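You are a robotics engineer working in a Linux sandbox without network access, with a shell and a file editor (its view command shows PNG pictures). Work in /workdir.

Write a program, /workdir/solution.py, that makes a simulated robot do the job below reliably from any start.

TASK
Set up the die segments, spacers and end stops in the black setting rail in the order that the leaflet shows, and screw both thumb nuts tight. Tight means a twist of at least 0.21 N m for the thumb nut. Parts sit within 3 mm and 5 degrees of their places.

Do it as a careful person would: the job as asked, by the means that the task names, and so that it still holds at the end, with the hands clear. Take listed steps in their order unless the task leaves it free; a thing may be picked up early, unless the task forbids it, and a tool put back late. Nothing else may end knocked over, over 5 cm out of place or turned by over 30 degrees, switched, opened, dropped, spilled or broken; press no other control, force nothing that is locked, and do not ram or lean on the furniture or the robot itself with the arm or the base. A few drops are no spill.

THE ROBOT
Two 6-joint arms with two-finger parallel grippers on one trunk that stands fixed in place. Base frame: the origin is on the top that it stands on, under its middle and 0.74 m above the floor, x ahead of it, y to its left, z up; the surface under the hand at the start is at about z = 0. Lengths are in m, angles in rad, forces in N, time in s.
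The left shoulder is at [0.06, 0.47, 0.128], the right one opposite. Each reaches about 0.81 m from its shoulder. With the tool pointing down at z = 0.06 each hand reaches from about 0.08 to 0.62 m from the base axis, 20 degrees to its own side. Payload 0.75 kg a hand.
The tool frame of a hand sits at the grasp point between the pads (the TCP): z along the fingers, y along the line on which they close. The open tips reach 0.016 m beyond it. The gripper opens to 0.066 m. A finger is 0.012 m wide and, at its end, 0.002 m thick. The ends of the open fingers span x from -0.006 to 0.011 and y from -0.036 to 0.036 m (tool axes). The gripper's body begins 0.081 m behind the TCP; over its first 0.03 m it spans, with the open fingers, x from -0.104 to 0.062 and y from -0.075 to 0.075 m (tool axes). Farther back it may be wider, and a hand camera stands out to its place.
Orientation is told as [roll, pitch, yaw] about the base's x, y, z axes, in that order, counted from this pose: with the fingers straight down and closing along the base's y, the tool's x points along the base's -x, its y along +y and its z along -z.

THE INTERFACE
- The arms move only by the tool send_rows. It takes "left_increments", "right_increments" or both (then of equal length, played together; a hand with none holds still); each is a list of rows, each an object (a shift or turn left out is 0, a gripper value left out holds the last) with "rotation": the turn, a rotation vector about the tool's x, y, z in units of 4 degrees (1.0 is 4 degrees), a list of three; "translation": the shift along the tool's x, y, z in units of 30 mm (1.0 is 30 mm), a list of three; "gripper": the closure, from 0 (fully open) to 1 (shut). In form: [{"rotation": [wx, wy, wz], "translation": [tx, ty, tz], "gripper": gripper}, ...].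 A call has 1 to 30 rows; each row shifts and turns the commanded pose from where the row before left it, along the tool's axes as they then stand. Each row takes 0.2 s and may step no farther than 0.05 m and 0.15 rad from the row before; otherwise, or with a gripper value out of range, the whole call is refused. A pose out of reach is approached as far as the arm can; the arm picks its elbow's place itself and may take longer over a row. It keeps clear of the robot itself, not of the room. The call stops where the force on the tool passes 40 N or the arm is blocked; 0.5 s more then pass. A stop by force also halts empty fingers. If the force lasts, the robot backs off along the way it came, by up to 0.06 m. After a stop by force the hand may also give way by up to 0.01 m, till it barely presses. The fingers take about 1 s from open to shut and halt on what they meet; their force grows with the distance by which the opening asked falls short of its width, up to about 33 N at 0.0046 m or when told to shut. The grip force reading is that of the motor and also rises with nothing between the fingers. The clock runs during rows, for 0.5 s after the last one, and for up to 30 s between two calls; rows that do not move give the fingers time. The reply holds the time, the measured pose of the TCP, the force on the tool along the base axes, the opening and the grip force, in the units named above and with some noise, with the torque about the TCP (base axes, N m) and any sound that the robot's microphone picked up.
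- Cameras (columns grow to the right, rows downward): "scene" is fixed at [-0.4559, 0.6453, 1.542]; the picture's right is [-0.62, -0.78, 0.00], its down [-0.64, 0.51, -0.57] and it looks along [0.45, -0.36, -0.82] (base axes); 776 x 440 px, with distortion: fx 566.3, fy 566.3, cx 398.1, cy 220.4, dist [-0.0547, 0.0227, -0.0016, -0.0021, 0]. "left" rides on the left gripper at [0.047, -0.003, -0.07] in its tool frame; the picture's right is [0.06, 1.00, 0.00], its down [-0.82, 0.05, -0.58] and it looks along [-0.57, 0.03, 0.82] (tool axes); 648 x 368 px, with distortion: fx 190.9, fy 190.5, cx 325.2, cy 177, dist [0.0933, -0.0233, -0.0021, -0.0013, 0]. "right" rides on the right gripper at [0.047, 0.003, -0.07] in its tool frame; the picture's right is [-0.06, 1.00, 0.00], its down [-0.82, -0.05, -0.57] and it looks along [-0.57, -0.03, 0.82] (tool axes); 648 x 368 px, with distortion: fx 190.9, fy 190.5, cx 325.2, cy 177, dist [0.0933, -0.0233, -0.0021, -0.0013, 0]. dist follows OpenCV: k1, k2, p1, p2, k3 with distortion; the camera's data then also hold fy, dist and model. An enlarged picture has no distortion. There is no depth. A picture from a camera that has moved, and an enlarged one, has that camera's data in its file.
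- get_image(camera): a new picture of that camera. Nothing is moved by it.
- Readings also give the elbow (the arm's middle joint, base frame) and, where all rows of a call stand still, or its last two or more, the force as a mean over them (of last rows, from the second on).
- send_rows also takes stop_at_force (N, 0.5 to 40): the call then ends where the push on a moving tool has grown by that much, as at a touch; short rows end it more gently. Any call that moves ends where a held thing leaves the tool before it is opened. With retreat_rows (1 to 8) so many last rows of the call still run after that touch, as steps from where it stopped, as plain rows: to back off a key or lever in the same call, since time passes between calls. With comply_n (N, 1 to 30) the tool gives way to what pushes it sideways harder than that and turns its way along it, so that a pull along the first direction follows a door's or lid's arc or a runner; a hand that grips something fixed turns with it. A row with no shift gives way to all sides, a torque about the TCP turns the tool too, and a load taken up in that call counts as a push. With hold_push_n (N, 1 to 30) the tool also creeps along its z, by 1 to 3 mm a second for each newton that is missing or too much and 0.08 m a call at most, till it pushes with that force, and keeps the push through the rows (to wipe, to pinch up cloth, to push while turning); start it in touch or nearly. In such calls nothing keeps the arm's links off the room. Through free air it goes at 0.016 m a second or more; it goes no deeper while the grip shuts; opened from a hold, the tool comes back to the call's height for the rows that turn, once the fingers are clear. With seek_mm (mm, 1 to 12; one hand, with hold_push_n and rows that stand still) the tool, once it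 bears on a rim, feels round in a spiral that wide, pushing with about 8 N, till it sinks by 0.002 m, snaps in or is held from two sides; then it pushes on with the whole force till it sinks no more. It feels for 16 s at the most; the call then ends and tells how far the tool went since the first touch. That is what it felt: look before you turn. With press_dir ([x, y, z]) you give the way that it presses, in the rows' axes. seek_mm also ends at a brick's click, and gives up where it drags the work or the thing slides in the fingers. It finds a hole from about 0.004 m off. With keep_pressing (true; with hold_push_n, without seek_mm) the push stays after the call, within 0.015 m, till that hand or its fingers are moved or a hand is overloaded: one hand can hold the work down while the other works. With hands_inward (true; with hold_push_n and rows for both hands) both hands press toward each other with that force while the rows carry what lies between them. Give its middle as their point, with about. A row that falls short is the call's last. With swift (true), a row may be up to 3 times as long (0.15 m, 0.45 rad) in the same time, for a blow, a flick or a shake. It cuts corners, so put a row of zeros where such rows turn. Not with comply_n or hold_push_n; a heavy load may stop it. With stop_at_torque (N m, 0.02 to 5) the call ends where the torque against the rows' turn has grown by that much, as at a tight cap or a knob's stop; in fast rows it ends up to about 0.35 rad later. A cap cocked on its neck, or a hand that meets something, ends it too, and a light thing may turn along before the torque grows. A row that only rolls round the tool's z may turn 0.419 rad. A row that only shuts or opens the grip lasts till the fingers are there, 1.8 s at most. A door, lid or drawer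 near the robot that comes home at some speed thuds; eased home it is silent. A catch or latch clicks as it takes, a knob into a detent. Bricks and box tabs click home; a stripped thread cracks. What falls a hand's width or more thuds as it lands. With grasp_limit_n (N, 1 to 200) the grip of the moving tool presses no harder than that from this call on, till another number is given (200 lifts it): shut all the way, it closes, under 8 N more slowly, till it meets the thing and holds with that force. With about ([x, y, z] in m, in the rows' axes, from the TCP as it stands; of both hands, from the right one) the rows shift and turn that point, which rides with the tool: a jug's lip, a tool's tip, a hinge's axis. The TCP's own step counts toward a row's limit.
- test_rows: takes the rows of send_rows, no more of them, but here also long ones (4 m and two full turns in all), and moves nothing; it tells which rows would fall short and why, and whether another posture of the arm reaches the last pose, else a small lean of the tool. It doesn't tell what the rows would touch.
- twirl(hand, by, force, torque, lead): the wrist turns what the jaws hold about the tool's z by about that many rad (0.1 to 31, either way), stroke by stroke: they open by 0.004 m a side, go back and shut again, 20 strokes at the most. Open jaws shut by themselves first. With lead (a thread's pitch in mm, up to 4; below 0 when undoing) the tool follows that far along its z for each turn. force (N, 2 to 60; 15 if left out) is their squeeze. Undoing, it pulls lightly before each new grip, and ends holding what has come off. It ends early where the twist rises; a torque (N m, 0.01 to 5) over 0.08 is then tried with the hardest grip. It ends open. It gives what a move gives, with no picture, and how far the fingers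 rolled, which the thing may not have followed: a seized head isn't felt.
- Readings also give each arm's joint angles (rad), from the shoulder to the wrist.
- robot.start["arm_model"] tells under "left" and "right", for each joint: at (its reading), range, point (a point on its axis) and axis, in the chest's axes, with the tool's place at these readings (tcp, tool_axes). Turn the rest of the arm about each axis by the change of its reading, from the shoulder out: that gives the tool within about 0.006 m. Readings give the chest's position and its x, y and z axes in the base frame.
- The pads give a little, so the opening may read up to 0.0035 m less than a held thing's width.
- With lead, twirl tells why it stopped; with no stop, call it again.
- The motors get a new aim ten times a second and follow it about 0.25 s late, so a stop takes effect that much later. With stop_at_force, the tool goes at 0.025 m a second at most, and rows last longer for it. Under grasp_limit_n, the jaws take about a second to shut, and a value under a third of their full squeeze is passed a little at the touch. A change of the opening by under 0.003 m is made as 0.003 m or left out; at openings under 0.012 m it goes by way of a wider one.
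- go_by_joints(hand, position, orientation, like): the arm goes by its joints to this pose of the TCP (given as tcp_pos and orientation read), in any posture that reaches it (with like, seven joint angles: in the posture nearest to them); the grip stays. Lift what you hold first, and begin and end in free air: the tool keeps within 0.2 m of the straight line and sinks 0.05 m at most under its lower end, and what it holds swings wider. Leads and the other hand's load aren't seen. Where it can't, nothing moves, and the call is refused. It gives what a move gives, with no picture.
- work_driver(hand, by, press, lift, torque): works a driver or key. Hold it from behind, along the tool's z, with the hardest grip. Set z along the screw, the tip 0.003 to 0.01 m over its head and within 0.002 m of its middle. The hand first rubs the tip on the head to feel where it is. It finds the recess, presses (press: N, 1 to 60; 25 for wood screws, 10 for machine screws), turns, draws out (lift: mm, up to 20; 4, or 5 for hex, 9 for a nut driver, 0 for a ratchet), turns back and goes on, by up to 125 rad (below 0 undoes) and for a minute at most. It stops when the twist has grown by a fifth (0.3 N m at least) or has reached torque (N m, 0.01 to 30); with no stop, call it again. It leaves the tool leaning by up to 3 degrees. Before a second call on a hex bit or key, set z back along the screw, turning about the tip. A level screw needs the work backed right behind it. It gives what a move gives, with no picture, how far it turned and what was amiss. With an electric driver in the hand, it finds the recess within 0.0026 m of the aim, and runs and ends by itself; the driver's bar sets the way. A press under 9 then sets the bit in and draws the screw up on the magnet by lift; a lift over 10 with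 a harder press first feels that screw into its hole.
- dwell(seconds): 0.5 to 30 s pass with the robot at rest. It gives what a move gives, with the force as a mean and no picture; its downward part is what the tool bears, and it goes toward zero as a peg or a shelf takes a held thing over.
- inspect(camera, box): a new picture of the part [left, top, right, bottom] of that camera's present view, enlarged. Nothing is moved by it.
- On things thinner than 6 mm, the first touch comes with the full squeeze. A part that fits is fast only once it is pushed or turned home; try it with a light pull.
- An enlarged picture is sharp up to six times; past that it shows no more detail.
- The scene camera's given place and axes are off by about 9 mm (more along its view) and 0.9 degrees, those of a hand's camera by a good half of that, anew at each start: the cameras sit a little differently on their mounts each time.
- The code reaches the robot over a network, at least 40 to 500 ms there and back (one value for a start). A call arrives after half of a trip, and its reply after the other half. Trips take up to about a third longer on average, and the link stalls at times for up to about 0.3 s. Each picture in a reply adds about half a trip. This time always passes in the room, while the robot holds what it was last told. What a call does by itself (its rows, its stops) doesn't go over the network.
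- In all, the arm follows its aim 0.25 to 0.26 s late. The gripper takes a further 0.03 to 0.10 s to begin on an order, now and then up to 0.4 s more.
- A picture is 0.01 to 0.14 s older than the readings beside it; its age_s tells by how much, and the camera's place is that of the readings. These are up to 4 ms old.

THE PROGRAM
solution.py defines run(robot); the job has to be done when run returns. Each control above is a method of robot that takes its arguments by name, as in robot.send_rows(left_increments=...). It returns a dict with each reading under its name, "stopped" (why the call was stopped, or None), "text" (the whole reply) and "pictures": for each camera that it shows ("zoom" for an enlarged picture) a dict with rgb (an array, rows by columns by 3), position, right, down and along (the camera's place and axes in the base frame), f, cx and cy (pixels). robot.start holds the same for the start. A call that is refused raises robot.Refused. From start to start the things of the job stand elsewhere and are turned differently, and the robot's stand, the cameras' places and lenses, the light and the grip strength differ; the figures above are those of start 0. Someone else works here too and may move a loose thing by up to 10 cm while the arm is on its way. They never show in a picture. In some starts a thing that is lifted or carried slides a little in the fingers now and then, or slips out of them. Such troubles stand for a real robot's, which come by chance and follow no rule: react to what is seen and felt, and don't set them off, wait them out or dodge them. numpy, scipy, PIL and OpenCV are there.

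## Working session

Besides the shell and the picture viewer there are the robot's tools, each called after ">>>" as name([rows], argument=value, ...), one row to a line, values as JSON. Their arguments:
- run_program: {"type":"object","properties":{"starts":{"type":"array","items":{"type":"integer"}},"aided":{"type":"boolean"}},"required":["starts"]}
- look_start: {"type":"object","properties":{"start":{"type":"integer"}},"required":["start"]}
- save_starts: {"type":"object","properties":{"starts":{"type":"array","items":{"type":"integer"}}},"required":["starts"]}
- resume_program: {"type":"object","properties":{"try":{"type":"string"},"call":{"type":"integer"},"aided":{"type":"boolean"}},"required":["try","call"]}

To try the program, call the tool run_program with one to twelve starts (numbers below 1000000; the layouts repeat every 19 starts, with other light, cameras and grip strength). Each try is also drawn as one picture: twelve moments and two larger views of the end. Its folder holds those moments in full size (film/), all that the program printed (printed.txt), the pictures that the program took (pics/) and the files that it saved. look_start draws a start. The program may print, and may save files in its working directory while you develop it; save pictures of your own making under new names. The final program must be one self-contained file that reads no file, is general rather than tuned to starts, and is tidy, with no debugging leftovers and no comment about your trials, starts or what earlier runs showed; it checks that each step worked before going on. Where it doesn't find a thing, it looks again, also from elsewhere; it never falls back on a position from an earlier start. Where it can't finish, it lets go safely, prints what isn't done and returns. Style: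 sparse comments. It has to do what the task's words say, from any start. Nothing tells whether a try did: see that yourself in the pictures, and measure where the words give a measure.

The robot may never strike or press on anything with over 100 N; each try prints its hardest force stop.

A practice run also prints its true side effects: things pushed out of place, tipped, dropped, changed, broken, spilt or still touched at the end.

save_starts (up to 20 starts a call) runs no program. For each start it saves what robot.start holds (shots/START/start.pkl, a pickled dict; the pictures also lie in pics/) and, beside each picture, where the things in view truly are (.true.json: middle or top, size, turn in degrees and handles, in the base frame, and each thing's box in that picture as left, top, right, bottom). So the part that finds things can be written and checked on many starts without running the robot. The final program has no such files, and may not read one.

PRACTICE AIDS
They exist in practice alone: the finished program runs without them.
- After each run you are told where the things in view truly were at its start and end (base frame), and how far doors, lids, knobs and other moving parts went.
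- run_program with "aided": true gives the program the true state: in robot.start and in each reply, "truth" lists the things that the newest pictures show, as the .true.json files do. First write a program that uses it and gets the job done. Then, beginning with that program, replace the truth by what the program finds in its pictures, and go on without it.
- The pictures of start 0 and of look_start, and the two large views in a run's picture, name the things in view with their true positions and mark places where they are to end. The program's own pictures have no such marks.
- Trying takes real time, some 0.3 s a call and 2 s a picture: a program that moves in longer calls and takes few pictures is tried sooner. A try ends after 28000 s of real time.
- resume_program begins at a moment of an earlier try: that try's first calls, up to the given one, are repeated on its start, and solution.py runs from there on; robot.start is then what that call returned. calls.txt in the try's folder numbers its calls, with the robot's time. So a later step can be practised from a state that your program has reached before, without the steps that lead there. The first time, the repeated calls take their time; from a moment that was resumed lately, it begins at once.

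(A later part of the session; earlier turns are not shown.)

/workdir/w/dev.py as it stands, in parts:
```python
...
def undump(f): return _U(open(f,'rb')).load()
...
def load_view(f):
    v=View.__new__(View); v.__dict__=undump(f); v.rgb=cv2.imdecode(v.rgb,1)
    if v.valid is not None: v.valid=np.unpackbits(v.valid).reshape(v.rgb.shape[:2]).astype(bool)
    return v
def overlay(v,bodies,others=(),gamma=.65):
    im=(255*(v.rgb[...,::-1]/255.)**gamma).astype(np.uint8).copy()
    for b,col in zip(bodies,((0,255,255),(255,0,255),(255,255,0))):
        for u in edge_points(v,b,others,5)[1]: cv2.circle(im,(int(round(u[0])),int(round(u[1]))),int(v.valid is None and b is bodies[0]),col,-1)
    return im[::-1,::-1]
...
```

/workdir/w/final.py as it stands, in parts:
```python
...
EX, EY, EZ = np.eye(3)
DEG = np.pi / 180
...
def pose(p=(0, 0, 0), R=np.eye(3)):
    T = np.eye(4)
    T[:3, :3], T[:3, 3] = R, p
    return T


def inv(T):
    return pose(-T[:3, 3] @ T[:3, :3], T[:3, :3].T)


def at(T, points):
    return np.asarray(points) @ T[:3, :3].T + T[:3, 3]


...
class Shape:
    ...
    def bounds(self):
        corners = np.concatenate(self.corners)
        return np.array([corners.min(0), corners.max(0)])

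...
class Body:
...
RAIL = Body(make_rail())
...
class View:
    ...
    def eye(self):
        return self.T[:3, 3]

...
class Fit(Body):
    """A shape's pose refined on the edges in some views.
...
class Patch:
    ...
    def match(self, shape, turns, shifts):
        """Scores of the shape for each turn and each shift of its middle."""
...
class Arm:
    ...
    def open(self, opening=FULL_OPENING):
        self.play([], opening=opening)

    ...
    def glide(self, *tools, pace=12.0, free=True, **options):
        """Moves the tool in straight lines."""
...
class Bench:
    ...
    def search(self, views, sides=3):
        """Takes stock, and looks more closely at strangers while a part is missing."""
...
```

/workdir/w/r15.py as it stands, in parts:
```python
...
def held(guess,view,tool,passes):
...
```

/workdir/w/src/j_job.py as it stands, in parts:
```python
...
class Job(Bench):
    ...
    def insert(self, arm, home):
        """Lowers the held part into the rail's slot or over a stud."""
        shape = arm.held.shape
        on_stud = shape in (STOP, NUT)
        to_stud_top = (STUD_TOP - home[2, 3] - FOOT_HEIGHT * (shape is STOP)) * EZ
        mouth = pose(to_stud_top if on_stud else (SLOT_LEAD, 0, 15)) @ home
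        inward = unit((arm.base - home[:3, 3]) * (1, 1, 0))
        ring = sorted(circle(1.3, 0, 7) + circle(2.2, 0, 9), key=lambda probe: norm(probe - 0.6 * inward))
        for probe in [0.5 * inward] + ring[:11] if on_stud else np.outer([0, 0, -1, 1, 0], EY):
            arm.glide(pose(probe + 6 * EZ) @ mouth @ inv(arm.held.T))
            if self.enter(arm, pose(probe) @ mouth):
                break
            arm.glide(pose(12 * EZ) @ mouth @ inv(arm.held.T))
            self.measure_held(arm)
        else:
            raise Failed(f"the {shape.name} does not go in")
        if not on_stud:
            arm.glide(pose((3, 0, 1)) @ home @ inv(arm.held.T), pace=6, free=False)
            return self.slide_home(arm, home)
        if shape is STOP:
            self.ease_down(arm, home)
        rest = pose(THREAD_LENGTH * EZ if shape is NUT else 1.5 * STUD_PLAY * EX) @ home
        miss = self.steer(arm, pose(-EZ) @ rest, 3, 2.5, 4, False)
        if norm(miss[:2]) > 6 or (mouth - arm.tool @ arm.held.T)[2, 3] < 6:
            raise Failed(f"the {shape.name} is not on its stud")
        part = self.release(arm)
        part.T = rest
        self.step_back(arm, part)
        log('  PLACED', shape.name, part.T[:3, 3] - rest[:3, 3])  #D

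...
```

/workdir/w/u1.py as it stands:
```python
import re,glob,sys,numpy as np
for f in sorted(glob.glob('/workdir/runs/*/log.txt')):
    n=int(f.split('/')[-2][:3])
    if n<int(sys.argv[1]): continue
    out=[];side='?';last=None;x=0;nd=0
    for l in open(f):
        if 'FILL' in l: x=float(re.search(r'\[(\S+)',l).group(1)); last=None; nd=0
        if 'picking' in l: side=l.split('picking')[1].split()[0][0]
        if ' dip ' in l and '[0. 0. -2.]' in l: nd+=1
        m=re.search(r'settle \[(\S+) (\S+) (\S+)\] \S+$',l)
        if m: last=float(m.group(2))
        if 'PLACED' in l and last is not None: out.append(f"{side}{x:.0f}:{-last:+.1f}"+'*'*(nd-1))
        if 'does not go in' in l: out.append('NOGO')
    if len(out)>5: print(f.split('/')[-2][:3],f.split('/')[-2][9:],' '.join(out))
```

```bash
cd /workdir && export OMP_NUM_THREADS=1 OPENBLAS_NUM_THREADS=1 && cat w/src/*.py w/dev.py > w/devmod.py && cat > w/u2.py <<'E'
import sys,glob; sys.path.insert(0,'/workdir/w')
from devmod import *
run=sys.argv[1]
ims=[]
for f in sorted(glob.glob(f'/workdir/runs/{run}/f*_held.pk')+glob.glob(f'/workdir/runs/{run}/f*_refit.pk')):
    d=undump(f); p=d['fit'].T[:3,3]
    if abs(p[1])>6 or abs(p[0])>170: continue
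    n=d['views'][0]; v=load_view(f'/workdir/runs/{run}/v{n:04}.pk')
    cs=[c for c in sorted(glob.glob(f'/workdir/runs/{run}/c0*.pk')) if int(c[-7:-3])<=n]
    job=undump(cs[-1])
    o=[b for b in job.parts if abs(b.T[1,3])<4]+[Body(d['fit'].shape,d['fit'].T,1)]
    q=np.array([p[0],0,28.])
    g=Fit(RAIL.shape,np.eye(4),[v],o,[.3,3,.5,.003,.003,.003],(4,2,1,.6),q)
    print(n,f[-8:-3],v.side,d['fit'].shape.name[:9],p,'n',g.count,'sup',round(g.support,2),at(g.T,q)-q,'q',np.round(v.q,2).tolist())
    if n in (322,332,358,414): ims.append(cv2.resize(overlay(v,[Body(RAIL.shape,np.eye(4)),g],o),(648,368)))
if len(ims)==4: cv2.imwrite('/workdir/w/g.png',np.vstack([np.hstack(ims[:2]),np.hstack(ims[2:])]))
E
python3 w/u2.py 066_start559
```

```text
66 _held left end stop [-160.2    1.8  102.7] n 97 sup 0.93 [-0.3  0.2  0.1] q [-0.83, 0.34, 1.36, -0.07, 1.43, 0.71]
78 refit left end stop [-159.6    0.3   20. ] n 237 sup 0.85 [-0.4 -0.1  0.1] q [-0.83, 0.39, 1.47, -0.08, 1.26, 0.72]
93 _held left thumb nut [-158.3   -0.   107.5] n 78 sup 0.94 [-0.2 -0.2  0. ] q [-0.82, 0.34, 1.43, -0.09, 1.34, -0.31]
105 refit left thumb nut [-160.1    0.2   81.7] n 212 sup 0.92 [-0.1  0.1 -0.1] q [-0.82, 0.33, 1.42, -0.08, 1.36, -0.31]
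168 refit left thumb nut [-160.     0.4   74.3] n 134 sup 0.97 [-0.2  0.3  0.2] q [-0.82, 0.33, 1.45, -0.08, 1.34, -1.36]
182 _held left yellow 40 [-110.4    0.7   86.1] n 78 sup 0.89 [0.2 0.1 0.3] q [-0.93, 0.58, 1.0, 0.01, 1.66, 0.63]
195 refit left yellow 40 [-121.5    0.2   12.8] n 140 sup 0.83 [-0.   0.   0.1] q [-0.93, 0.57, 1.15, 0.02, 1.54, 0.62]
211 _held left yellow 15 [-86.4  -0.8  84.1] n 97 sup 0.74 [-0.2  0.2  0.1] q [-0.93, 0.55, 1.05, -0.08, 1.51, 0.64]
220 refit left yellow 15 [-92.3  -0.5  13. ] n 141 sup 0.9 [-0.1  0.2  0. ] q [-0.92, 0.54, 1.19, -0.08, 1.37, 0.64]
234 _held left yellow 25 [-67.3   1.6  71.7] n 74 sup 0.8 [-0.   0.3 -0. ] q [-0.94, 0.64, 0.92, -0.08, 1.57, 0.62]
238 _held left yellow 25 [-67.1   1.2  85.2] n 58 sup 0.84 [0.  0.2 0.1] q [-0.94, 0.63, 0.9, -0.09, 1.59, 0.61]
248 refit left yellow 25 [-71.9  -0.5  12.7] n 122 sup 0.91 [-0.1  0.2 -0.2] q [-0.94, 0.58, 1.09, -0.08, 1.42, 0.61]
265 _held left spacer [-46.4  -1.9  82.6] n 93 sup 0.86 [ 0.   0.4 -0.1] q [-0.96, 0.69, 0.87, -0.1, 1.57, -2.55]
279 refit left spacer [-50.8   0.6  13.1] n 162 sup 0.92 [-0.   0.4 -0.4] q [-0.95, 0.68, 1.01, -0.1, 1.44, -2.55]
294 _held right blue 25 m [-19.1  -0.8  79.2] n 89 sup 0.77 [ 0.  -0.1  0.2] q [0.97, 0.61, 1.0, 0.06, 1.4, 2.51]
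308 refit right blue 25 m [-28.   -0.   12.6] n 131 sup 0.93 [-0.  -0.   0.1] q [0.98, 0.63, 1.06, 0.06, 1.29, 2.51]
322 _held left blue 40 m [ 6.6  1.9 85.5] n 67 sup 0.85 [-0.   0.5  0.1] q [-0.97, 0.79, 0.65, -0.2, 1.56, -2.58]
332 _held left blue 40 m [10.   0.5 43.5] n 69 sup 0.76 [0.  0.1 0.1] q [-0.96, 0.76, 0.83, -0.22, 1.38, -2.55]
341 _held left blue 40 m [10.6 -0.8 43.9] n 68 sup 0.79 [0.  0.3 0. ] q [-0.96, 0.76, 0.84, -0.23, 1.37, -2.54]
348 _held left blue 40 m [ 9.2 -0.5 38.3] n 70 sup 0.82 [0.  0.1 0. ] q [-0.96, 0.75, 0.88, -0.23, 1.34, -2.54]
358 _held left blue 40 m [10.  -1.7 41.6] n 70 sup 0.79 [-0.   0.2 -0.2] q [-0.96, 0.77, 0.83, -0.24, 1.38, -2.53]
368 _held left blue 40 m [ 9.2 -0.9 37.1] n 65 sup 0.84 [ 0.   0.3 -0. ] q [-0.96, 0.74, 0.91, -0.25, 1.31, -2.52]
395 _held left blue 40 m [ 7.8 -0.4 86.4] n 64 sup 0.73 [-0.   0.3  0.1] q [-0.97, 0.77, 0.67, -0.19, 1.54, -2.57]
414 refit left blue 40 m [ 3.6  0.2 12.9] n 137 sup 0.9 [ 0.   0.3 -0.2] q [-0.96, 0.71, 0.9, -0.21, 1.35, -2.54]
430 _held left blue 15 m [36.3 -0.8 82. ] n 130 sup 0.81 [-0.1  0.4 -0. ] q [-0.96, 0.71, 0.83, -0.3, 1.29, -2.53]
442 refit left blue 15 m [33.8 -0.8 12.8] n 171 sup 0.88 [ 0.   0.2 -0.2] q [-0.95, 0.69, 1.0, -0.32, 1.13, -2.48]
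457 _held right spacer [56.6  0.4 84.7] n 78 sup 0.91 [-0.  0.  0.] q [0.93, 0.51, 1.19, -0.04, 1.46, -0.67]
472 refit right spacer [51.4  0.3 12.9] n 130 sup 0.98 [-0.  -0.1 -0.1] q [0.93, 0.53, 1.29, -0.02, 1.31, -0.68]
486 _held right green 15  [73.2  1.1 87.3] n 101 sup 0.88 [-0.  -0.1  0.1] q [0.91, 0.44, 1.25, -0.05, 1.45, -0.69]
498 refit right green 15  [68.3 -0.4 12.3] n 139 sup 0.94 [-0.  -0.   0.1] q [0.92, 0.47, 1.34, -0.05, 1.32, -0.69]
514 _held right green 25  [95.1  1.4 86.5] n 99 sup 0.93 [-0.  -0.1  0.1] q [0.87, 0.35, 1.39, -0.04, 1.4, 2.42]
525 refit right green 25  [87.  -0.7 12.8] n 183 sup 0.87 [-0.3 -0.1  0.1] q [0.88, 0.39, 1.45, -0.03, 1.28, 2.42]
```

View /workdir/w/g.png

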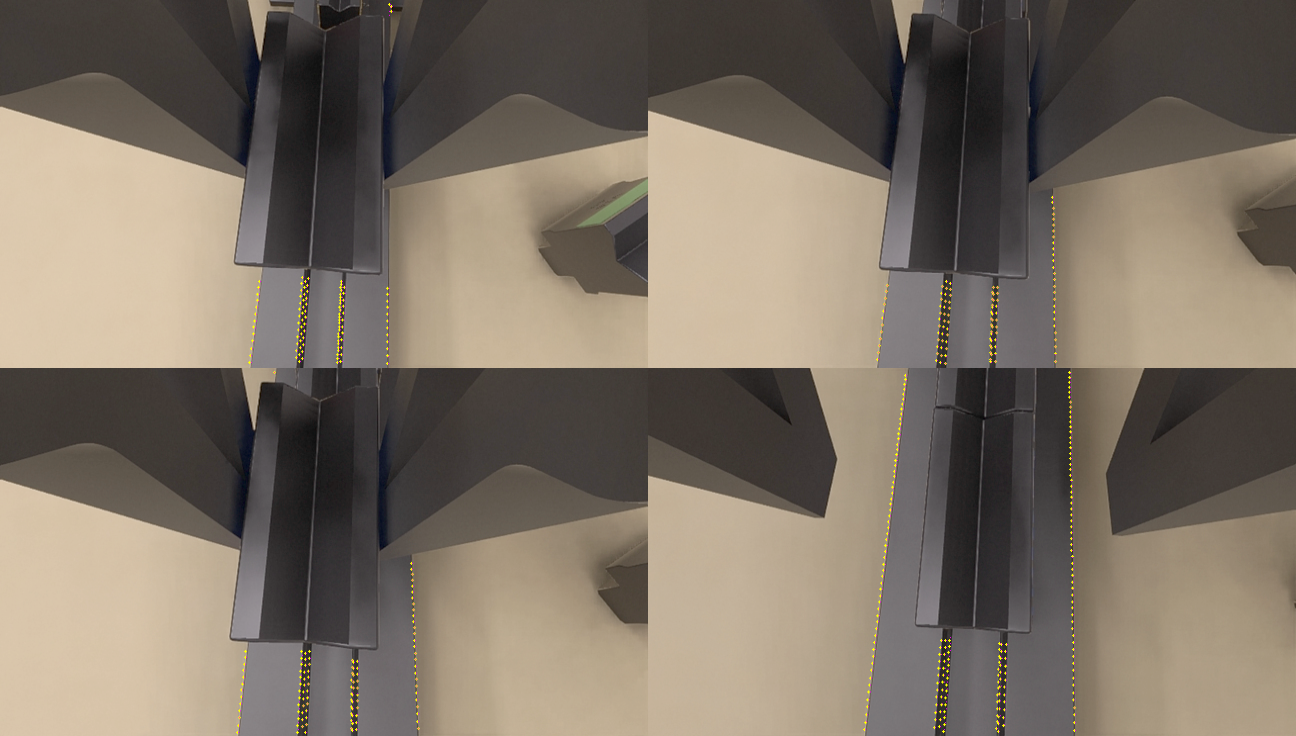

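```bash
cd /workdir && export OMP_NUM_THREADS=1 OPENBLAS_NUM_THREADS=1 && cat > w/u3.py <<'E'
import sys,glob,re; sys.path.insert(0,'/workdir/w')
from devmod import *
for run in sys.argv[1:]:
    L=open(f'/workdir/runs/{run}/log.txt').read().split('\n')
    print(run); last=None; h=None
    for l in L:
        if 'FILL' in l: last=None; h=None
        if ' held ' in l and 'sup' in l: h=int(l.split()[0])
        m=re.search(r'settle \[(\S+) (\S+) (\S+)\] \S+$',l)
        if m: last=-float(m.group(2))
        if 'PLACED' in l and last is not None and h:
            d=undump(f'/workdir/runs/{run}/f{h:04}_held.pk'); v=undump(f'/workdir/runs/{run}/v{h:04}.pk')
            H=inv(v['tool'])@d['fit'].T; s=np.sign(v['tool'][1,1])
            top=at(H,(0,0,d['fit'].shape.bounds[1,2]))
            print(f"  {h} {v['side'][0]} {d['fit'].shape.name[:9]:9} s {s:+.0f} top y {top[1]:+.1f} z {top[2]:+.1f} foot y {H[1,3]:+.1f} z {H[2,3]:.0f} roll {H[1,2]/DEG:+.1f} yaw {H[1,0]*np.sign(H[0,0])/DEG:+.1f}  off {last:+.1f} -> true foot y {H[1,3]-s*last:+.1f}")
E
python3 w/u3.py 066_start559 046_start320 046_start317 037_start130; sed -n 1,200p w/src/c_vision.py | grep -n "class Fit" -A62
```

```text
066_start559
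  182 l yellow 40 s +1 top y -0.1 z -6.6 foot y -0.1 z 53 roll +0.0 yaw -0.2  off -0.2 -> true foot y +0.1
  211 l yellow 15 s +1 top y +0.0 z -5.3 foot y -0.1 z 56 roll +0.2 yaw -0.2  off +0.0 -> true foot y -0.1
  238 l yellow 25 s +1 top y -0.1 z -0.2 foot y +0.1 z 61 roll -0.1 yaw +0.0  off +0.5 -> true foot y -0.4
  265 l spacer    s -1 top y +0.3 z -4.1 foot y -0.1 z 39 roll +0.5 yaw +0.2  off +2.0 -> true foot y +1.9
  294 r blue 25 m s +1 top y -0.1 z -6.4 foot y -0.2 z 54 roll +0.1 yaw +0.1  off +0.2 -> true foot y -0.4
  395 l blue 40 m s -1 top y -0.1 z -8.1 foot y -1.5 z 52 roll +1.3 yaw +0.1  off +3.5 -> true foot y +2.0
  430 l blue 15 m s -1 top y -0.2 z -5.7 foot y -1.0 z 51 roll +0.8 yaw +0.0  off +3.5 -> true foot y +2.5
  457 r spacer    s -1 top y +0.2 z -4.4 foot y -0.3 z 38 roll +0.7 yaw +0.2  off +0.0 -> true foot y -0.3
  486 r green 15  s -1 top y -0.1 z -8.4 foot y +0.3 z 53 roll -0.4 yaw +0.6  off -0.2 -> true foot y +0.1
  514 r green 25  s +1 top y +0.1 z -7.4 foot y +0.1 z 54 roll +0.0 yaw +0.0  off +0.2 -> true foot y -0.1
046_start320
  185 l yellow 40 s +1 top y -0.0 z -8.0 foot y +0.0 z 53 roll -0.0 yaw +0.3  off -1.5 -> true foot y +1.5
  210 l yellow 15 s +1 top y +0.2 z -7.5 foot y -0.3 z 53 roll +0.4 yaw -0.3  off -1.7 -> true foot y +1.4
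  240 l yellow 25 s +1 top y +0.2 z -7.7 foot y -0.2 z 53 roll +0.3 yaw -0.0  off -1.5 -> true foot y +1.3
  269 l spacer    s +1 top y +0.3 z +0.6 foot y +0.3 z 43 roll +0.0 yaw -0.1  off -1.9 -> true foot y +2.2
  294 r blue 25 m s -1 top y -0.0 z -5.5 foot y +0.1 z 55 roll -0.1 yaw -0.2  off +0.2 -> true foot y +0.3
  329 l blue 40 m s +1 top y +0.0 z -5.1 foot y +0.2 z 56 roll -0.1 yaw +0.1  off -1.5 -> true foot y +1.7
  358 l blue 15 m s +1 top y +0.0 z -5.3 foot y +0.2 z 55 roll -0.1 yaw -0.0  off -1.6 -> true foot y +1.8
  389 r spacer    s -1 top y -0.0 z -2.2 foot y -0.1 z 38 roll +0.1 yaw +0.1  off +0.5 -> true foot y +0.4
  420 r green 15  s +1 top y -0.6 z -7.3 foot y +1.0 z 54 roll -1.5 yaw +0.3  off +0.1 -> true foot y +0.9
  535 r green 25  s +1 top y -0.0 z -8.0 foot y -0.2 z 53 roll +0.2 yaw +0.2  off -0.0 -> true foot y -0.2
  586 r green 40  s -1 top y +0.2 z -8.2 foot y -0.4 z 53 roll +0.6 yaw +0.1  off +0.4 -> true foot y -0.0
046_start317
  226 l yellow 40 s +1 top y +0.1 z -6.1 foot y -0.1 z 55 roll +0.2 yaw -0.1  off -1.3 -> true foot y +1.2
  253 l yellow 15 s -1 top y +0.2 z -6.8 foot y -0.2 z 54 roll +0.4 yaw -0.0  off -1.3 -> true foot y -1.5
  295 l yellow 25 s +1 top y -0.2 z -4.4 foot y +0.4 z 57 roll -0.6 yaw -0.0  off -1.5 -> true foot y +1.9
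  319 l spacer    s +1 top y +0.0 z -3.1 foot y +0.0 z 40 roll -0.1 yaw -0.1  off -1.6 -> true foot y +1.6
  350 r blue 25 m s -1 top y +0.0 z -2.3 foot y +0.0 z 51 roll +0.0 yaw -0.4  off +0.4 -> true foot y +0.4
  380 l blue 40 m s +1 top y +0.1 z -8.2 foot y -0.4 z 53 roll +0.5 yaw +0.0  off -1.7 -> true foot y +1.3
  403 l blue 15 m s +1 top y +0.0 z -8.5 foot y -0.1 z 51 roll +0.1 yaw +0.1  off -2.3 -> true foot y +2.2
  438 r spacer    s -1 top y -0.2 z -2.8 foot y +0.2 z 39 roll -0.6 yaw +0.2  off +0.6 -> true foot y +0.8
  469 r green 15  s -1 top y +0.4 z -6.8 foot y -1.2 z 53 roll +1.5 yaw +0.0  off +0.9 -> true foot y -0.3
  495 r green 25  s -1 top y +0.1 z -6.3 foot y -0.2 z 55 roll +0.3 yaw +0.0  off +0.6 -> true foot y +0.4
  523 r green 40  s +1 top y -0.3 z -7.2 foot y +0.5 z 54 roll -0.7 yaw -0.1  off -0.2 -> true foot y +0.7
037_start130
  418 l yellow 40 s +1 top y -0.1 z -4.6 foot y +0.3 z 56 roll -0.3 yaw -0.0  off -1.8 -> true foot y +2.1
  445 l yellow 15 s -1 top y +0.4 z -7.4 foot y -0.4 z 54 roll +0.8 yaw -0.1  off -0.1 -> true foot y -0.5
  475 l yellow 25 s +1 top y -0.0 z -5.7 foot y +0.4 z 55 roll -0.4 yaw +0.3  off -2.1 -> true foot y +2.5
  505 l spacer    s +1 top y +0.1 z -2.3 foot y +0.2 z 41 roll -0.1 yaw -0.2  off -1.7 -> true foot y +1.9
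  544 r blue 25 m s -1 top y -0.1 z -7.8 foot y +0.2 z 53 roll -0.2 yaw +0.1  off +0.9 -> true foot y +1.1
  576 l blue 40 m s +1 top y +0.1 z -4.7 foot y -0.1 z 56 roll +0.3 yaw +0.3  off -2.1 -> true foot y +2.0
  613 l blue 15 m s +1 top y +0.5 z -7.2 foot y -0.8 z 53 roll +1.2 yaw -0.0  off -2.1 -> true foot y +1.3
  648 r spacer    s -1 top y -0.0 z -1.1 foot y -0.1 z 39 roll +0.1 yaw -0.0  off +0.7 -> true foot y +0.6
  682 r green 15  s +1 top y -0.1 z -6.1 foot y +0.0 z 55 roll -0.1 yaw +0.2  off +0.1 -> true foot y -0.1
  809 r green 25  s -1 top y -0.1 z -8.2 foot y +0.1 z 53 roll -0.2 yaw -0.3  off +0.8 -> true foot y +0.9
  835 r green 40  s +1 top y -0.3 z -8.4 foot y +0.4 z 53 roll -0.6 yaw +0.0  off +0.2 -> true foot y +0.2
92:class Fit(Body):
93-    """A shape's pose refined on the edges in some views.
94-
95-    slack holds the pose's expected error (three shifts and three turns about the pivot, along
96-    the given axes), reaches the shrinking search widths in mm."""
97-
98-    def __init__(self, shape, T, views, others, slack, reaches, pivot=None, axes=np.eye(3)):
99-        super().__init__(shape, T)
100-        pivot = self.middle if pivot is None else pivot
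101-        anchor = at(inv(T), pivot)
102-        frame = np.kron(np.eye(2), axes)
103-        prior = frame @ np.diag(np.array(slack, float) ** -2) @ frame.T
104-        tones = [view.tones() for view in views]
105-        self.count, self.support, self.information = 0, 0.0, np.zeros((6, 6))
106-        for reach in reaches:
107-            found = [self._search(view, tone, others, reach) for view, tone in zip(views, tones)]
108-            found = [entry for entry in found if entry]
109-            for softness in np.geomspace(0.6, 0.25, 4) if found else ():
110-                centre = at(self.T, anchor)
111-                rows, misses, weights, hits = map(np.concatenate, zip(*(
112-                    self._linearise(centre, softness, *entry) for entry in found)))
113-                self.information = rows.T @ (rows * weights[:, None])
114-                pull = rows.T @ (weights * misses) + prior @ np.r_[centre - pivot, rotvec(self.T @ inv(T))]
115-                self.T = nudge(self.T, -np.linalg.solve(self.information + prior, pull), centre)
116-                self.count, self.support = len(hits), hits.mean()
117-
118-    def _search(self, view, tones, others, reach):
119-        points, uv, normals = edge_points(view, self, others, 5 if view.valid is not None else 8)
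120-        if len(points) < 4:
121-            return None
122-        width = int(np.clip(np.ceil(reach * view.f / np.median(norm(points - view.eye))), 2, 40))
123-        return view, at(inv(self.T), points), uv, normals, width, *edges_across(tones, uv, normals, width)
124-
125-    def _linearise(self, centre, softness, view, local, uv, normals, width, offsets, strengths):
126-        points = at(self.T, local)
127-        misses = ((view.project(points) - uv) * normals).sum(1)[:, None] - offsets
128-        nearest = np.arange(len(uv)), np.abs(misses).argmin(1)
129-        misses, strengths = misses[nearest], strengths[nearest]
130-        seen = (points - view.eye) @ view.T[:3, :3]
131-        slopes = np.c_[normals, -(normals * seen[:, :2]).sum(1) / seen[:, 2]] * view.f / seen[:, 2:]
132-        slopes = slopes @ view.T[:3, :3].T
133-        scale = max(softness * width, 0.5)
134-        weights = np.minimum(strengths / 12, 1) / (1 + (misses / scale) ** 2) ** 2 / (2 * scale) ** 2
135-        hits = (np.abs(misses) < np.maximum(0.7, 0.3 * view.f / seen[:, 2])) * np.clip(strengths / 6, 0, 1)
136-        return np.c_[slopes, np.cross(points - centre, slopes)], misses, weights, hits
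137-
138-
139-def best_poses(body, moves, views, blur, count=1):
140-    """The body's poses after those of the rigid moves that lay its edges best on the views'."""
141-    score = np.zeros(len(moves))
142-    for view in views:
143-        points, _, normals = edge_points(view, body, (), 12)
144-        if len(points) < 4:
145-            continue
146-        tones = view.tones(blur)
147-        gx, gy = cv2.Sobel(tones, -1, 1, 0) / 8, cv2.Sobel(tones, -1, 0, 1) / 8
148-        field = np.dstack([(gx * gx - gy * gy).mean(2), (2 * gx * gy).mean(2)])
149-        field /= (gx * gx + gy * gy).mean(2)[..., None] + 30 / blur ** 2
150-        wanted = np.c_[normals[:, 0] ** 2 - normals[:, 1] ** 2, 2 * normals.prod(1)]
151-        for i in range(0, len(moves), 500):
152-            some = moves[i:i + 500]
153-            moved = points @ some[:, :3, :3].transpose(0, 2, 1) + some[:, None, :3, 3]
154-            score[i:i + 500] += (pick(field, view.project(moved)) * wanted).sum((1, 2))
```

```bash
cd /workdir && export OMP_NUM_THREADS=1 OPENBLAS_NUM_THREADS=1 && python3 w/u3.py $(ls runs | grep -E '^(037|043|044|046|059|060|063|066)_' | while read r; do [ -f runs/$r/log.txt ] && ls runs/$r/f*_held.pk >/dev/null 2>&1 && echo $r; done) > w/u3.txt 2>&1; tail -2 w/u3.txt; python3 - <<'E'
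import re,numpy as np,collections
G=collections.defaultdict(list)
for l in open('/workdir/w/u3.txt'):
    if not l.startswith(' '): run=l.strip(); continue
    m=re.match(r'\s+\d+ (\w) .* s (\S+) top y (\S+) z \S+ foot y (\S+) z \S+ roll (\S+) yaw (\S+)  off (\S+)',l)
    if m: G[run,m.group(1),m.group(2)].append([float(x) for x in m.groups()[1:]])
X=[];Y=[]
for k,v in G.items():
    v=np.array(v)
    if len(v)>1:
        x=v[:,0]*v[:,2]; X+=list(x-x.mean()); Y+=list(v[:,5]-v[:,5].mean())
X,Y=np.array(X),np.array(Y); b=X@Y/(X@X); print(len(X),'slope',b,'+-',np.std(Y-b*X)/np.sqrt(X@X),'sd foot',X.std())
A=np.array([r for v in G.values() for r in v]); print('roll mean/sd/max',A[:,3].mean(),A[:,3].std(),np.abs(A[:,3]).max())
for side in 'lr':
  for s in ('+1','-1'):
    a=np.array([r for k,v in G.items() if k[1]==side and k[2]==s for r in v]); print(side,s,len(a),'off mean %.2f sd %.2f'%(a[:,5].mean(),a[:,5].std()),'foot %.2f'%a[:,2].mean())
E
grep -n "def make_die" -A22 w/src/b_shapes.py; grep -n "def make_rail" -A16 w/src/b_shapes.py; awk '$1>=399 && $1<=413' runs/066_start559/calls.log | cut -c1-230
```

```text
  486 r green 15  s -1 top y -0.1 z -8.4 foot y +0.3 z 53 roll -0.4 yaw +0.6  off -0.2 -> true foot y +0.1
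  514 r green 25  s +1 top y +0.1 z -7.4 foot y +0.1 z 54 roll +0.0 yaw +0.0  off +0.2 -> true foot y -0.1
438 slope 0.16269310454242852 +- 0.02904719063848457 sd foot 0.34974332836839644
roll mean/sd/max 0.04635193133047211 0.627206488445895 2.2
l +1 152 off mean -0.42 sd 0.87 foot 0.10
l -1 81 off mean -0.24 sd 1.01 foot 0.09
r +1 99 off mean 0.04 sd 0.50 foot -0.11
r -1 134 off mean 0.26 sd 0.54 foot -0.18
137:def make_die(colour, length):
138-    side, vee = DIE_SIZES[colour]
139-    side, end, root = side - 0.1, length / 2, 61 - 1.036 * vee
140-    die = Shape(f"{colour} {length} mm die segment")
141-    die.band, die.lean = colour, (12.9 - side) / 38
142-    die.marked = lambda points, normals: (np.abs(normals[:, 1]) > 0.99) & (np.abs(points[:, 2] - 49.6) < 8.4)
143-    shoulder = [(12.9, 15), (12.9, 22.8), (side, 26)]
144-    die.outline(mirrored(TANG + [(6.2, 15)] + shoulder + [(side, 61), (vee, 61), (0, root)]), -end, end)
145-    die.bar(mirrored(TANG + [(6.2, 50)]), -end, end).bar(mirrored(shoulder), -end, end)
146-    for s in (1, -1):
147-        die.bar([(-s, 20), (s * side, 20), (s * side, 61), (s * vee, 61), (-s, root - 1.036)], -end, end)
148-        die.loop([(x * (end - 0.8), s * side, z) for x, z in ((-1, 41.2), (1, 41.2), (1, 58), (-1, 58))])
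149-    return die
150-
151-
152-def make_spacer():
153-    spacer = Shape("spacer")
154-    spacer.outline(mirrored(TANG + [(6.2, 15), (12.9, 15), (12.9, 42.8)]), -10, 10)
155-    return spacer.bar(mirrored(TANG + [(6.2, 20)]), -10, 10).box((-10, 10), (-12.9, 12.9), (15, 42.8))
156-
157-
158-def make_stop():
159-    stop = Shape("end stop", "orange")
185:def make_rail():
186-    rail = Shape("rail")
187-    add_channel(rail, -190, 190, 0)
188-    rail.edges += [((-190, -24, z), (190, -24, z)) for z in (8, 24.6)]
189-    rail.edges.append(((-182, -24, 28), (-182, -9, 28)))
190-    for x, s in itertools.product((-120, 120), (1, -1)):
191-        lug = [(s * 24, 0), (s * 41.8, 0), (s * 41.8, 5.8), (s * 24, 5.8)]
192-        rail.bar(lug, x - 13.7, x + 13.7).outline(lug, x - 13.7, x + 13.7)
193-    for x in (-STUD_X, STUD_X):
194-        rail.cylinders.append((x, 0, 30, STUD_TOP - 2, 3.95))
195-        rail.hull(circle(3.9, 0, 8, x) + circle(3.9, STUD_TOP - 1, 8, x))
196-        rail.loop(circle(3.15, STUD_TOP, 12, x))
197-    return rail
198-
199-
200-def add_rack(shape, x0, x1):
201-    floor = mirrored([(18.5, 0), (18.5, 5.8)])
399 748.8 left send_rows [7.82, 0.21, 85.17] q [-0.9667, 0.7684, 0.8637, -0.213, 1.3449, -2.5399] c [-0.9667, 0.75, 0.8756, -0.2123, 1.3341, -2.5408] w 19.6 32.8 F [6.1, -6.5, 8.7]
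400 749.9 left send_rows [7.82, 0.18, 85.16] q [-0.9663, 0.7668, 0.8672, -0.2143, 1.3416, -2.5387] c [-0.9663, 0.7509, 0.8761, -0.2143, 1.3363, -2.5418] w 19.6 33.1 F [-2.4, 2.8, 1.6]
401 751.9 left send_rows [5.45, 3.07, 78.16] q [-0.962, 0.7716, 0.8806, -0.2089, 1.328, -2.5356] c [-0.9655, 0.7544, 0.8884, -0.2155, 1.3192, -2.5387] w 19.6 33.3 F [-0.8, 3.6, -2.6]
402 753.8 left send_rows [5.86, 2.98, 77.69] q [-0.9633, 0.7717, 0.882, -0.2067, 1.3248, -2.539] c [-0.9722, 0.7443, 0.8989, -0.219, 1.3066, -2.5442] w 19.6 33.2 F [3.0, 0.4, -0.8]
403 756.0 left send_rows [6.88, 2.66, 76.91] q [-0.9653, 0.7706, 0.887, -0.2053, 1.3157, -2.5432] c [-0.9745, 0.7542, 0.895, -0.2193, 1.3056, -2.546] w 19.6 33.2 F [2.5, 0.4, -0.2]
404 758.1 left send_rows [7.24, 2.74, 72.83] q [-0.9661, 0.777, 0.8886, -0.2038, 1.3103, -2.543] c [-0.9749, 0.7613, 0.8926, -0.2202, 1.3052, -2.5444] w 19.6 33.2 F [-4.7, 11.7, -3.8]
405 759.7 left send_rows [6.73, 3.0, 70.76] q [-0.963, 0.7692, 0.9112, -0.2116, 1.2883, -2.5361] c [-0.9629, 0.7047, 0.932, -0.2228, 1.278, -2.5273] w 19.6 33.1 F [11.3, -14.7, -1.8]
406 761.2 left send_rows [3.9, 2.82, 70.55] q [-0.9592, 0.7545, 0.94, -0.2165, 1.2718, -2.5258] c [-0.96, 0.6934, 0.9566, -0.2237, 1.2655, -2.5224] w 19.6 32.5 F [12.1, -15.1, -1.8]
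407 762.8 left send_rows [3.71, 2.61, 70.37] q [-0.9597, 0.7526, 0.944, -0.2152, 1.2688, -2.5244] c [-0.9617, 0.731, 0.9625, -0.2184, 1.2669, -2.5246] w 19.6 33.0 F [8.6, -11.9, 8.0]
408 764.3 left send_rows [3.41, 2.49, 70.38] q [-0.9595, 0.7504, 0.948, -0.2156, 1.2663, -2.5207] c [-0.9599, 0.7205, 0.9677, -0.2209, 1.2652, -2.5239] w 19.6 33.4 F [8.6, -12.5, 5.6]
409 765.9 left send_rows [1.18, 2.86, 70.2] q [-0.9573, 0.7479, 0.9525, -0.2142, 1.2705, -2.5239] c [-0.9589, 0.7156, 0.9722, -0.2206, 1.2636, -2.5253] w 19.6 33.6 F [8.0, -8.0, 5.8]
410 767.4 left send_rows [0.99, 2.74, 70.12] q [-0.9574, 0.7444, 0.9594, -0.2139, 1.2642, -2.5233] c [-0.9609, 0.7342, 0.9694, -0.2225, 1.2625, -2.5237] w 19.6 33.0 F [-3.5, 6.4, 0.5]
411 769.0 left send_rows [1.07, 2.75, 70.1] q [-0.9572, 0.7477, 0.9532, -0.2146, 1.2704, -2.5216] c [-0.9613, 0.7359, 0.9591, -0.2226, 1.2662, -2.5256] w 19.6 33.1 F [-2.4, 5.5, 0.8]
412 770.5 left send_rows [1.97, 0.96, 70.3] q [-0.9608, 0.7462, 0.9553, -0.214, 1.269, -2.5252] c [-0.9613, 0.7359, 0.9591, -0.2226, 1.2662, -2.5256] w 43.6 0.1 F [-4.7, 7.8, 0.1]
413 772.2 left send_rows [1.23, 0.88, 106.42] q [-0.9603, 0.7188, 0.8853, -0.2096, 1.357, -2.5392] c [-0.9564, 0.6671, 0.875, -0.2122, 1.3588, -2.5384] w 43.6 0.0 F [-0.1, -0.7, -4.5]
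```

```bash
cd /workdir && cp -r w/src w/src_064 && python3 - <<'E'
p='w/src/j_job.py'
s=open(p).read()
old="np.outer([0, 0, -1, 1, 0], EY)"
assert old in s
s=s.replace(old,"np.outer([0, 0, -1.8, 1.8, 0, -3.5, 3.5], EY)")
old="""        if not on_stud:
            arm.glide(pose((3, 0, 1))"""
new="""        if not on_stud:
            # The slot tells better than the camera where the foot is.
            aside = (arm.tool @ arm.held.T)[1, 3]
            arm.held.T = inv(arm.tool) @ pose((np.clip(aside, -1, 1) - aside) * EY) @ arm.tool @ arm.held.T
            arm.glide(pose((3, 0, 1))"""
assert old in s
s=s.replace(old,new)
open(p,'w').write(s)
E
w/mk.sh 14
```

```text
(no output)
```

>>> run_program(starts=[559,130], aided=true)

```text
start 559: the program ran to its end; ended at 866 s after 470 calls; force stops 0; side effects: none; picture: runs/067_start559/film.png
truly, at the start (base frame, m): end stop middle [0.318, 0.412, 0.047], turned -90.0 degrees; long yellow die segment middle [0.26, -0.085, 0.031], turned -109.0 degrees; short yellow die segment middle [0.317, 0.349, 0.044], turned -90.0 degrees; middle yellow die segment middle [0.314, 0.495, 0.031], turned 139.0 degrees; spacer block middle [0.356, 0.295, 0.028], turned 3.0 degrees; middle blue die segment middle [0.241, -0.284, 0.031], turned -6.0 degrees; long blue die segment middle [0.252, 0.286, 0.031], turned 12.0 degrees; short blue die segment middle [0.402, 0.371, 0.044], turned -90.0 degrees; spacer block middle [0.235, -0.215, 0.022], turned 151.0 degrees; short green die segment middle [0.317, -0.408, 0.044], turned -90.0 degrees; middle green die segment middle [0.171, -0.158, 0.031], turned -122.0 degrees; long green die segment middle [0.471, -0.038, 0.031], turned -147.0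 degrees; end stop middle [0.318, -0.472, 0.047], turned -90.0 degrees; thumb nut middle [0.119, 0.111, 0.009], turned -54.0 degrees; thumb nut middle [0.2, -0.359, 0.009], turned 28.0 degrees; longest yellow die segment middle [0.402, 0.302, 0.044], turned -90.0 degrees
truly, at the end (base frame, m): end stop middle [0.36, 0.129, 0.047], turned -90.0 degrees; long yellow die segment middle [0.36, 0.091, 0.044], turned 90.0 degrees; short yellow die segment middle [0.36, 0.064, 0.044], turned -90.0 degrees; middle yellow die segment middle [0.36, 0.043, 0.044], turned -90.0 degrees; spacer block middle [0.36, 0.02, 0.035], turned -90.0 degrees; middle blue die segment middle [0.36, -0.002, 0.044], turned -90.0 degrees; long blue die segment middle [0.36, -0.035, 0.044], turned 90.0 degrees; short blue die segment middle [0.402, 0.371, 0.044], turned -90.0 degrees; spacer block middle [0.235, -0.215, 0.022], turned 151.0 degrees; short green die segment middle [0.317, -0.408, 0.044], turned -90.0 degrees; middle green die segment middle [0.171, -0.158, 0.031], turned -122.0 degrees; long green die segment middle [0.471, -0.038, 0.031], turned -147.0 degrees; end stop middle [0.318, -0.472, 0.047], turned -90.0 degrees; thumb nut middle [0.36, 0.13, 0.083], turned -100.0 degrees; thumb nut middle [0.2, -0.359, 0.009], turned 28.0 degrees; longest green die segment middle [0.403, -0.46, 0.044], turned -90.0 degrees

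start 130: the program ran to its end; ended at 603 s after 423 calls; force stops 0; side effects: none; picture: runs/067_start130/film.png
truly, at the start (base frame, m): end stop middle [0.218, 0.412, 0.047], turned -90.0 degrees; long yellow die segment middle [0.381, 0.385, 0.031], turned 124.0 degrees; short yellow die segment middle [0.217, 0.349, 0.044], turned -90.0 degrees; middle yellow die segment middle [0.33, 0.151, 0.031], turned -87.0 degrees; spacer block middle [0.263, 0.488, 0.022], turned 12.0 degrees; middle blue die segment middle [0.372, -0.199, 0.031], turned 25.0 degrees; long blue die segment middle [0.368, 0.07, 0.031], turned -18.0 degrees; short blue die segment middle [0.302, 0.371, 0.044], turned -90.0 degrees; spacer block middle [0.096, -0.359, 0.022], turned -97.0 degrees; short green die segment middle [0.218, -0.408, 0.044], turned -90.0 degrees; middle green die segment middle [0.145, -0.468, 0.054], turned 100.0 degrees; long green die segment middle [0.384, -0.136, 0.031], turned 2.0 degrees; end stop middle [0.218, -0.472, 0.047], turned -90.0 degrees; thumb nut middle [0.142, 0.001, 0.009], turned -5.0 degrees; thumb nut middle [0.201, -0.563, 0.009], turned 150.0 degrees; longest green die segment middle [0.303, -0.46, 0.044], turned -90.0 degrees
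truly, at the end (base frame, m): end stop middle [0.26, 0.129, 0.047], turned -90.0 degrees; long yellow die segment middle [0.26, 0.091, 0.044], turned 90.0 degrees; short yellow die segment middle [0.26, 0.063, 0.044], turned 90.0 degrees; middle yellow die segment middle [0.26, 0.043, 0.044], turned -90.0 degrees; spacer block middle [0.26, 0.021, 0.035], turned -90.0 degrees; middle blue die segment middle [0.26, -0.002, 0.044], turned 90.0 degrees; long blue die segment middle [0.26, -0.035, 0.044], turned -90.0 degrees; short blue die segment middle [0.302, 0.371, 0.044], turned -90.0 degrees; spacer block middle [0.096, -0.359, 0.022], turned -97.0 degrees; short green die segment middle [0.218, -0.408, 0.044], turned -90.0 degrees; middle green die segment middle [0.169, -0.533, 0.013], turned 42.0 degrees; long green die segment middle [0.384, -0.136, 0.031], turned 2.0 degrees; end stop middle [0.218, -0.472, 0.047], turned -90.0 degrees; thumb nut middle [0.26, 0.13, 0.083], turned -23.0 degrees; thumb nut middle [0.202, -0.566, 0.009], turned 148.0 degrees; longest green die segment middle [0.303, -0.46, 0.044], turned -90.0 degrees
```

```bash
cd /workdir && cp w/final_064.py solution.py; python3 w/u1.py 67; grep -E 'TROUBLE|PLACED' runs/067_*/log.txt | cut -c1-130; awk '/FILL blue 40/{f=1} /FILL spacer \[50/{f=0} f' runs/067_start559/log.txt | grep -E 'dip|held|PLACED|settle \[[^]]*\] [-0-9.]+$' | cut -c1-120
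```

```text
067 130 l-122:-0.9 l-94:-0.1 l-94:-0.6 l-73:-1.2 l-51:-0.9 r-28:+0.5 l5:-1.2
067 559 l-122:-0.1 l-94:+0.5 l-94:+0.2 l-94:-0.1 r-73:+0.3 l-51:-0.1 r-28:+0.1 l5:+1.0******
runs/067_start130/log.txt:  65   138 TROUBLE the left arm: stopped in row 5 (left hand): the held thing left the tool; the command
runs/067_start130/log.txt: 108   191   PLACED end stop [-1.1 -0.1 0.3]
runs/067_start130/log.txt: 132   218   PLACED thumb nut [-0.9 -0.3 0.2]
runs/067_start130/log.txt: 248   373   PLACED yellow 40 mm die segment [-1.2 -0.7 -0.4]
runs/067_start130/log.txt: 274   406   PLACED yellow 15 mm die segment [1. 0.5 1.1]
runs/067_start130/log.txt: 291   427   PLACED yellow 15 mm die segment [-1.2 -0.1 -0.1]
runs/067_start130/log.txt: 301   439 TROUBLE the left arm: stopped in row 6 (left hand): the held thing left the tool; the command
runs/067_start130/log.txt: 336   486   PLACED yellow 25 mm die segment [-0.4 -0.6 -1.]
runs/067_start130/log.txt: 359   518   PLACED spacer [-0.2 -0.1 -0.8]
runs/067_start130/log.txt: 388   556   PLACED blue 25 mm die segment [0.6 -0.4 -0.4]
runs/067_start130/log.txt: 421   596   PLACED blue 40 mm die segment [-0.8 -0.7 -0.8]
runs/067_start130/log.txt: 421   596 TROUBLE steps
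runs/067_start559/log.txt:  86   202   PLACED end stop [-1.2 0.6 -0.1]
runs/067_start559/log.txt: 114   246   PLACED thumb nut [-0.3 0.2 0.2]
runs/067_start559/log.txt: 201   412   PLACED yellow 40 mm die segment [-0.4 -0.3 -0.2]
runs/067_start559/log.txt: 227   454   PLACED yellow 15 mm die segment [1. 0. 0.]
runs/067_start559/log.txt: 240   472   PLACED yellow 15 mm die segment [1.4 0.2 -0.2]
runs/067_start559/log.txt: 253   490   PLACED yellow 15 mm die segment [0.6 -0.6 0.]
runs/067_start559/log.txt: 264   510 TROUBLE the left arm: stopped in row 6 (left hand): the held thing left the tool; the command
runs/067_start559/log.txt: 327   630   PLACED yellow 25 mm die segment [-1.1 0.1 -0.4]
runs/067_start559/log.txt: 359   683   PLACED spacer [0.5 0.1 -0.6]
runs/067_start559/log.txt: 386   730   PLACED blue 25 mm die segment [-0.6 0.1 -0.2]
runs/067_start559/log.txt: 468   858   PLACED blue 40 mm die segment [-0.7 -0.2 -0.6]
runs/067_start559/log.txt: 468   858 TROUBLE steps
 397   752     held blue 40 m n 210 sup 0.89 moved [0.7 -0.5 -0.7] [1.1 0.1 0.1] at [-316.7 -107.3 142.5]
 400   758     held blue 40 m n 211 sup 0.95 moved [-0.4 -0.5 0.] [0.9 -0.4 0.2] at [8.1 -1.5 115.2]
 405   767     dip [0.4 0.4 -0.5] [0. 0. -2.] [4.2 -6.2 8.7]
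 406   768     dip [0.5 0.5 -0.5] [-0.2 -0.3 -4.5] [7.5 -9.4 9.5]
 407   770     dip [0.6 0.6 -0.5] [-0.5 -0.6 -5.] [4.8 -6.6 10.3]
 408   772     dip [0.7 0.9 -0.3] [-0.9 -1. -5.5] [8. -11.3 8.9]
 409   774     dip [-0.4 0.2 -0.] [-1.3 -1.5 -5.3] [-8. 12.1 -3.4]
 411   775     held blue 40 m n 215 sup 0.93 moved [-0.3 -0.2 -0.1] [0.1 -1. 0.] at [11.5 0.1 73.]
 415   781     dip [0.3 0.1 -0.3] [0. 0. -2.] [3.5 -4.6 7.5]
 416   783     dip [1.1 0.3 -0.5] [-0.2 -0. -4.3] [5.1 -6.4 10.3]
 417   785     dip [1.1 0.3 -0.4] [-0.8 -0.2 -5.] [5.8 -9.3 4.6]
 418   786     dip [1.1 0.3 -0.4] [-1.5 -0.4 -5.4] [2.7 -5.6 4.6]
 419   788     dip [0.8 0.2 -0.4] [-2.1 -0.6 -5.4] [9. -12.5 11.5]
 421   790     held blue 40 m n 218 sup 0.95 moved [0.2 -0.1 0.] [0.1 0.6 -0.1] at [9.7 -0.1 70.5]
 426   797     dip [1.6 -0.2 -0.2] [0. 0. -2.] [4.6 -5.5 7.8]
 427   799     dip [1.7 -0.1 -0.] [-0.9 0.1 -4.2] [8.4 -13.2 4.6]
 428   800     dip [0.6 -0.1 -0.3] [-2. 0.2 -4.5] [-2.4 2.1 1.1]
 429   802     dip [-0.5 -0.6 -0.6] [-2.3 0.2 -5.3] [-6.1 6.6 1.6]
 431   804     held blue 40 m n 215 sup 0.94 moved [-0.2 0. -0.1] [-0.1 -0.8 0.] at [9.3 -1.8 70.]
 436   811     dip [1.4 0.2 2.3] [0. 0. -2.] [3.7 -5.5 -1.5]
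 437   813     dip [0.5 -1. -0.2] [-0.8 -0.1 -1.7] [9.6 -13.4 0.4]
 438   815     dip [1.8 -0.6 -0.6] [-1.1 0.5 -4.7] [-1.2 1.5 -0.1]
 439   817     dip [1.8 -0.4 -0.7] [-2.2 0.8 -5.6] [6.5 -10.4 9.5]
 440   819     dip [0.6 -0.1 -0.5] [-3. 1. -5.7] [-3.9 4. -0.6]
 442   820     held blue 40 m n 217 sup 0.94 moved [0.1 -0.1 -0.] [0. 0.3 -0.1] at [11.8 -1.5 74.8]
 444   824     dip [1.7 -0.2 -0.] [0. 0. -2.] [6. -8. 6.3]
 445   826     dip [1.1 0.3 0.] [-1. 0.1 -4.] [9.9 -14.9 -2.4]
 446   828     dip [0.2 0.7 0.1] [-1.7 -0. -4.5] [9.7 -15.3 -2.]
 447   829     dip [-0.9 0.2 0.3] [-1.8 -0.4 -4.9] [-5.8 8.5 -5.6]
 449   830     held blue 40 m n 219 sup 0.94 moved [0.2 0. -0.1] [-0. 0.4 0.] at [9.1 -2.1 67.9]
 453   837     dip [1.6 0. 0.2] [0. 0. -2.] [5.2 -6.7 9.4]
 454   838     dip [1.1 0.2 0.4] [-1. -0. -3.8] [9.3 -13.9 -1.8]
 455   840     dip [1.3 0.3 0.1] [-1.6 -0.2 -4.1] [-2.1 2.1 -1.]
 456   842     dip [1.1 0.3 0.2] [-2.4 -0.3 -4.9] [3.7 -5.8 0.3]
 457   844     dip [0.8 0.4 0.2] [-3. -0.5 -4.8] [5.2 -8.2 -1.6]
 459   846     held blue 40 m n 215 sup 0.95 moved [-0.3 0. 0.2] [0. -0.5 -0.] at [10.1 -1.9 67.]
 462   850     dip [-0.2 0.5 -2.4] [0. 0. -2.] [11.2 -14.7 -2.6]
 463   852     dip [0.3 1. -6.5] [0.1 -0.3 -6.4] [6.4 -7.8 -1.3]
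 465   855     settle [-0.8 -1. -0.8] 0.00
 468   858   PLACED blue 40 mm die segment [-0.7 -0.2 -0.6]
```

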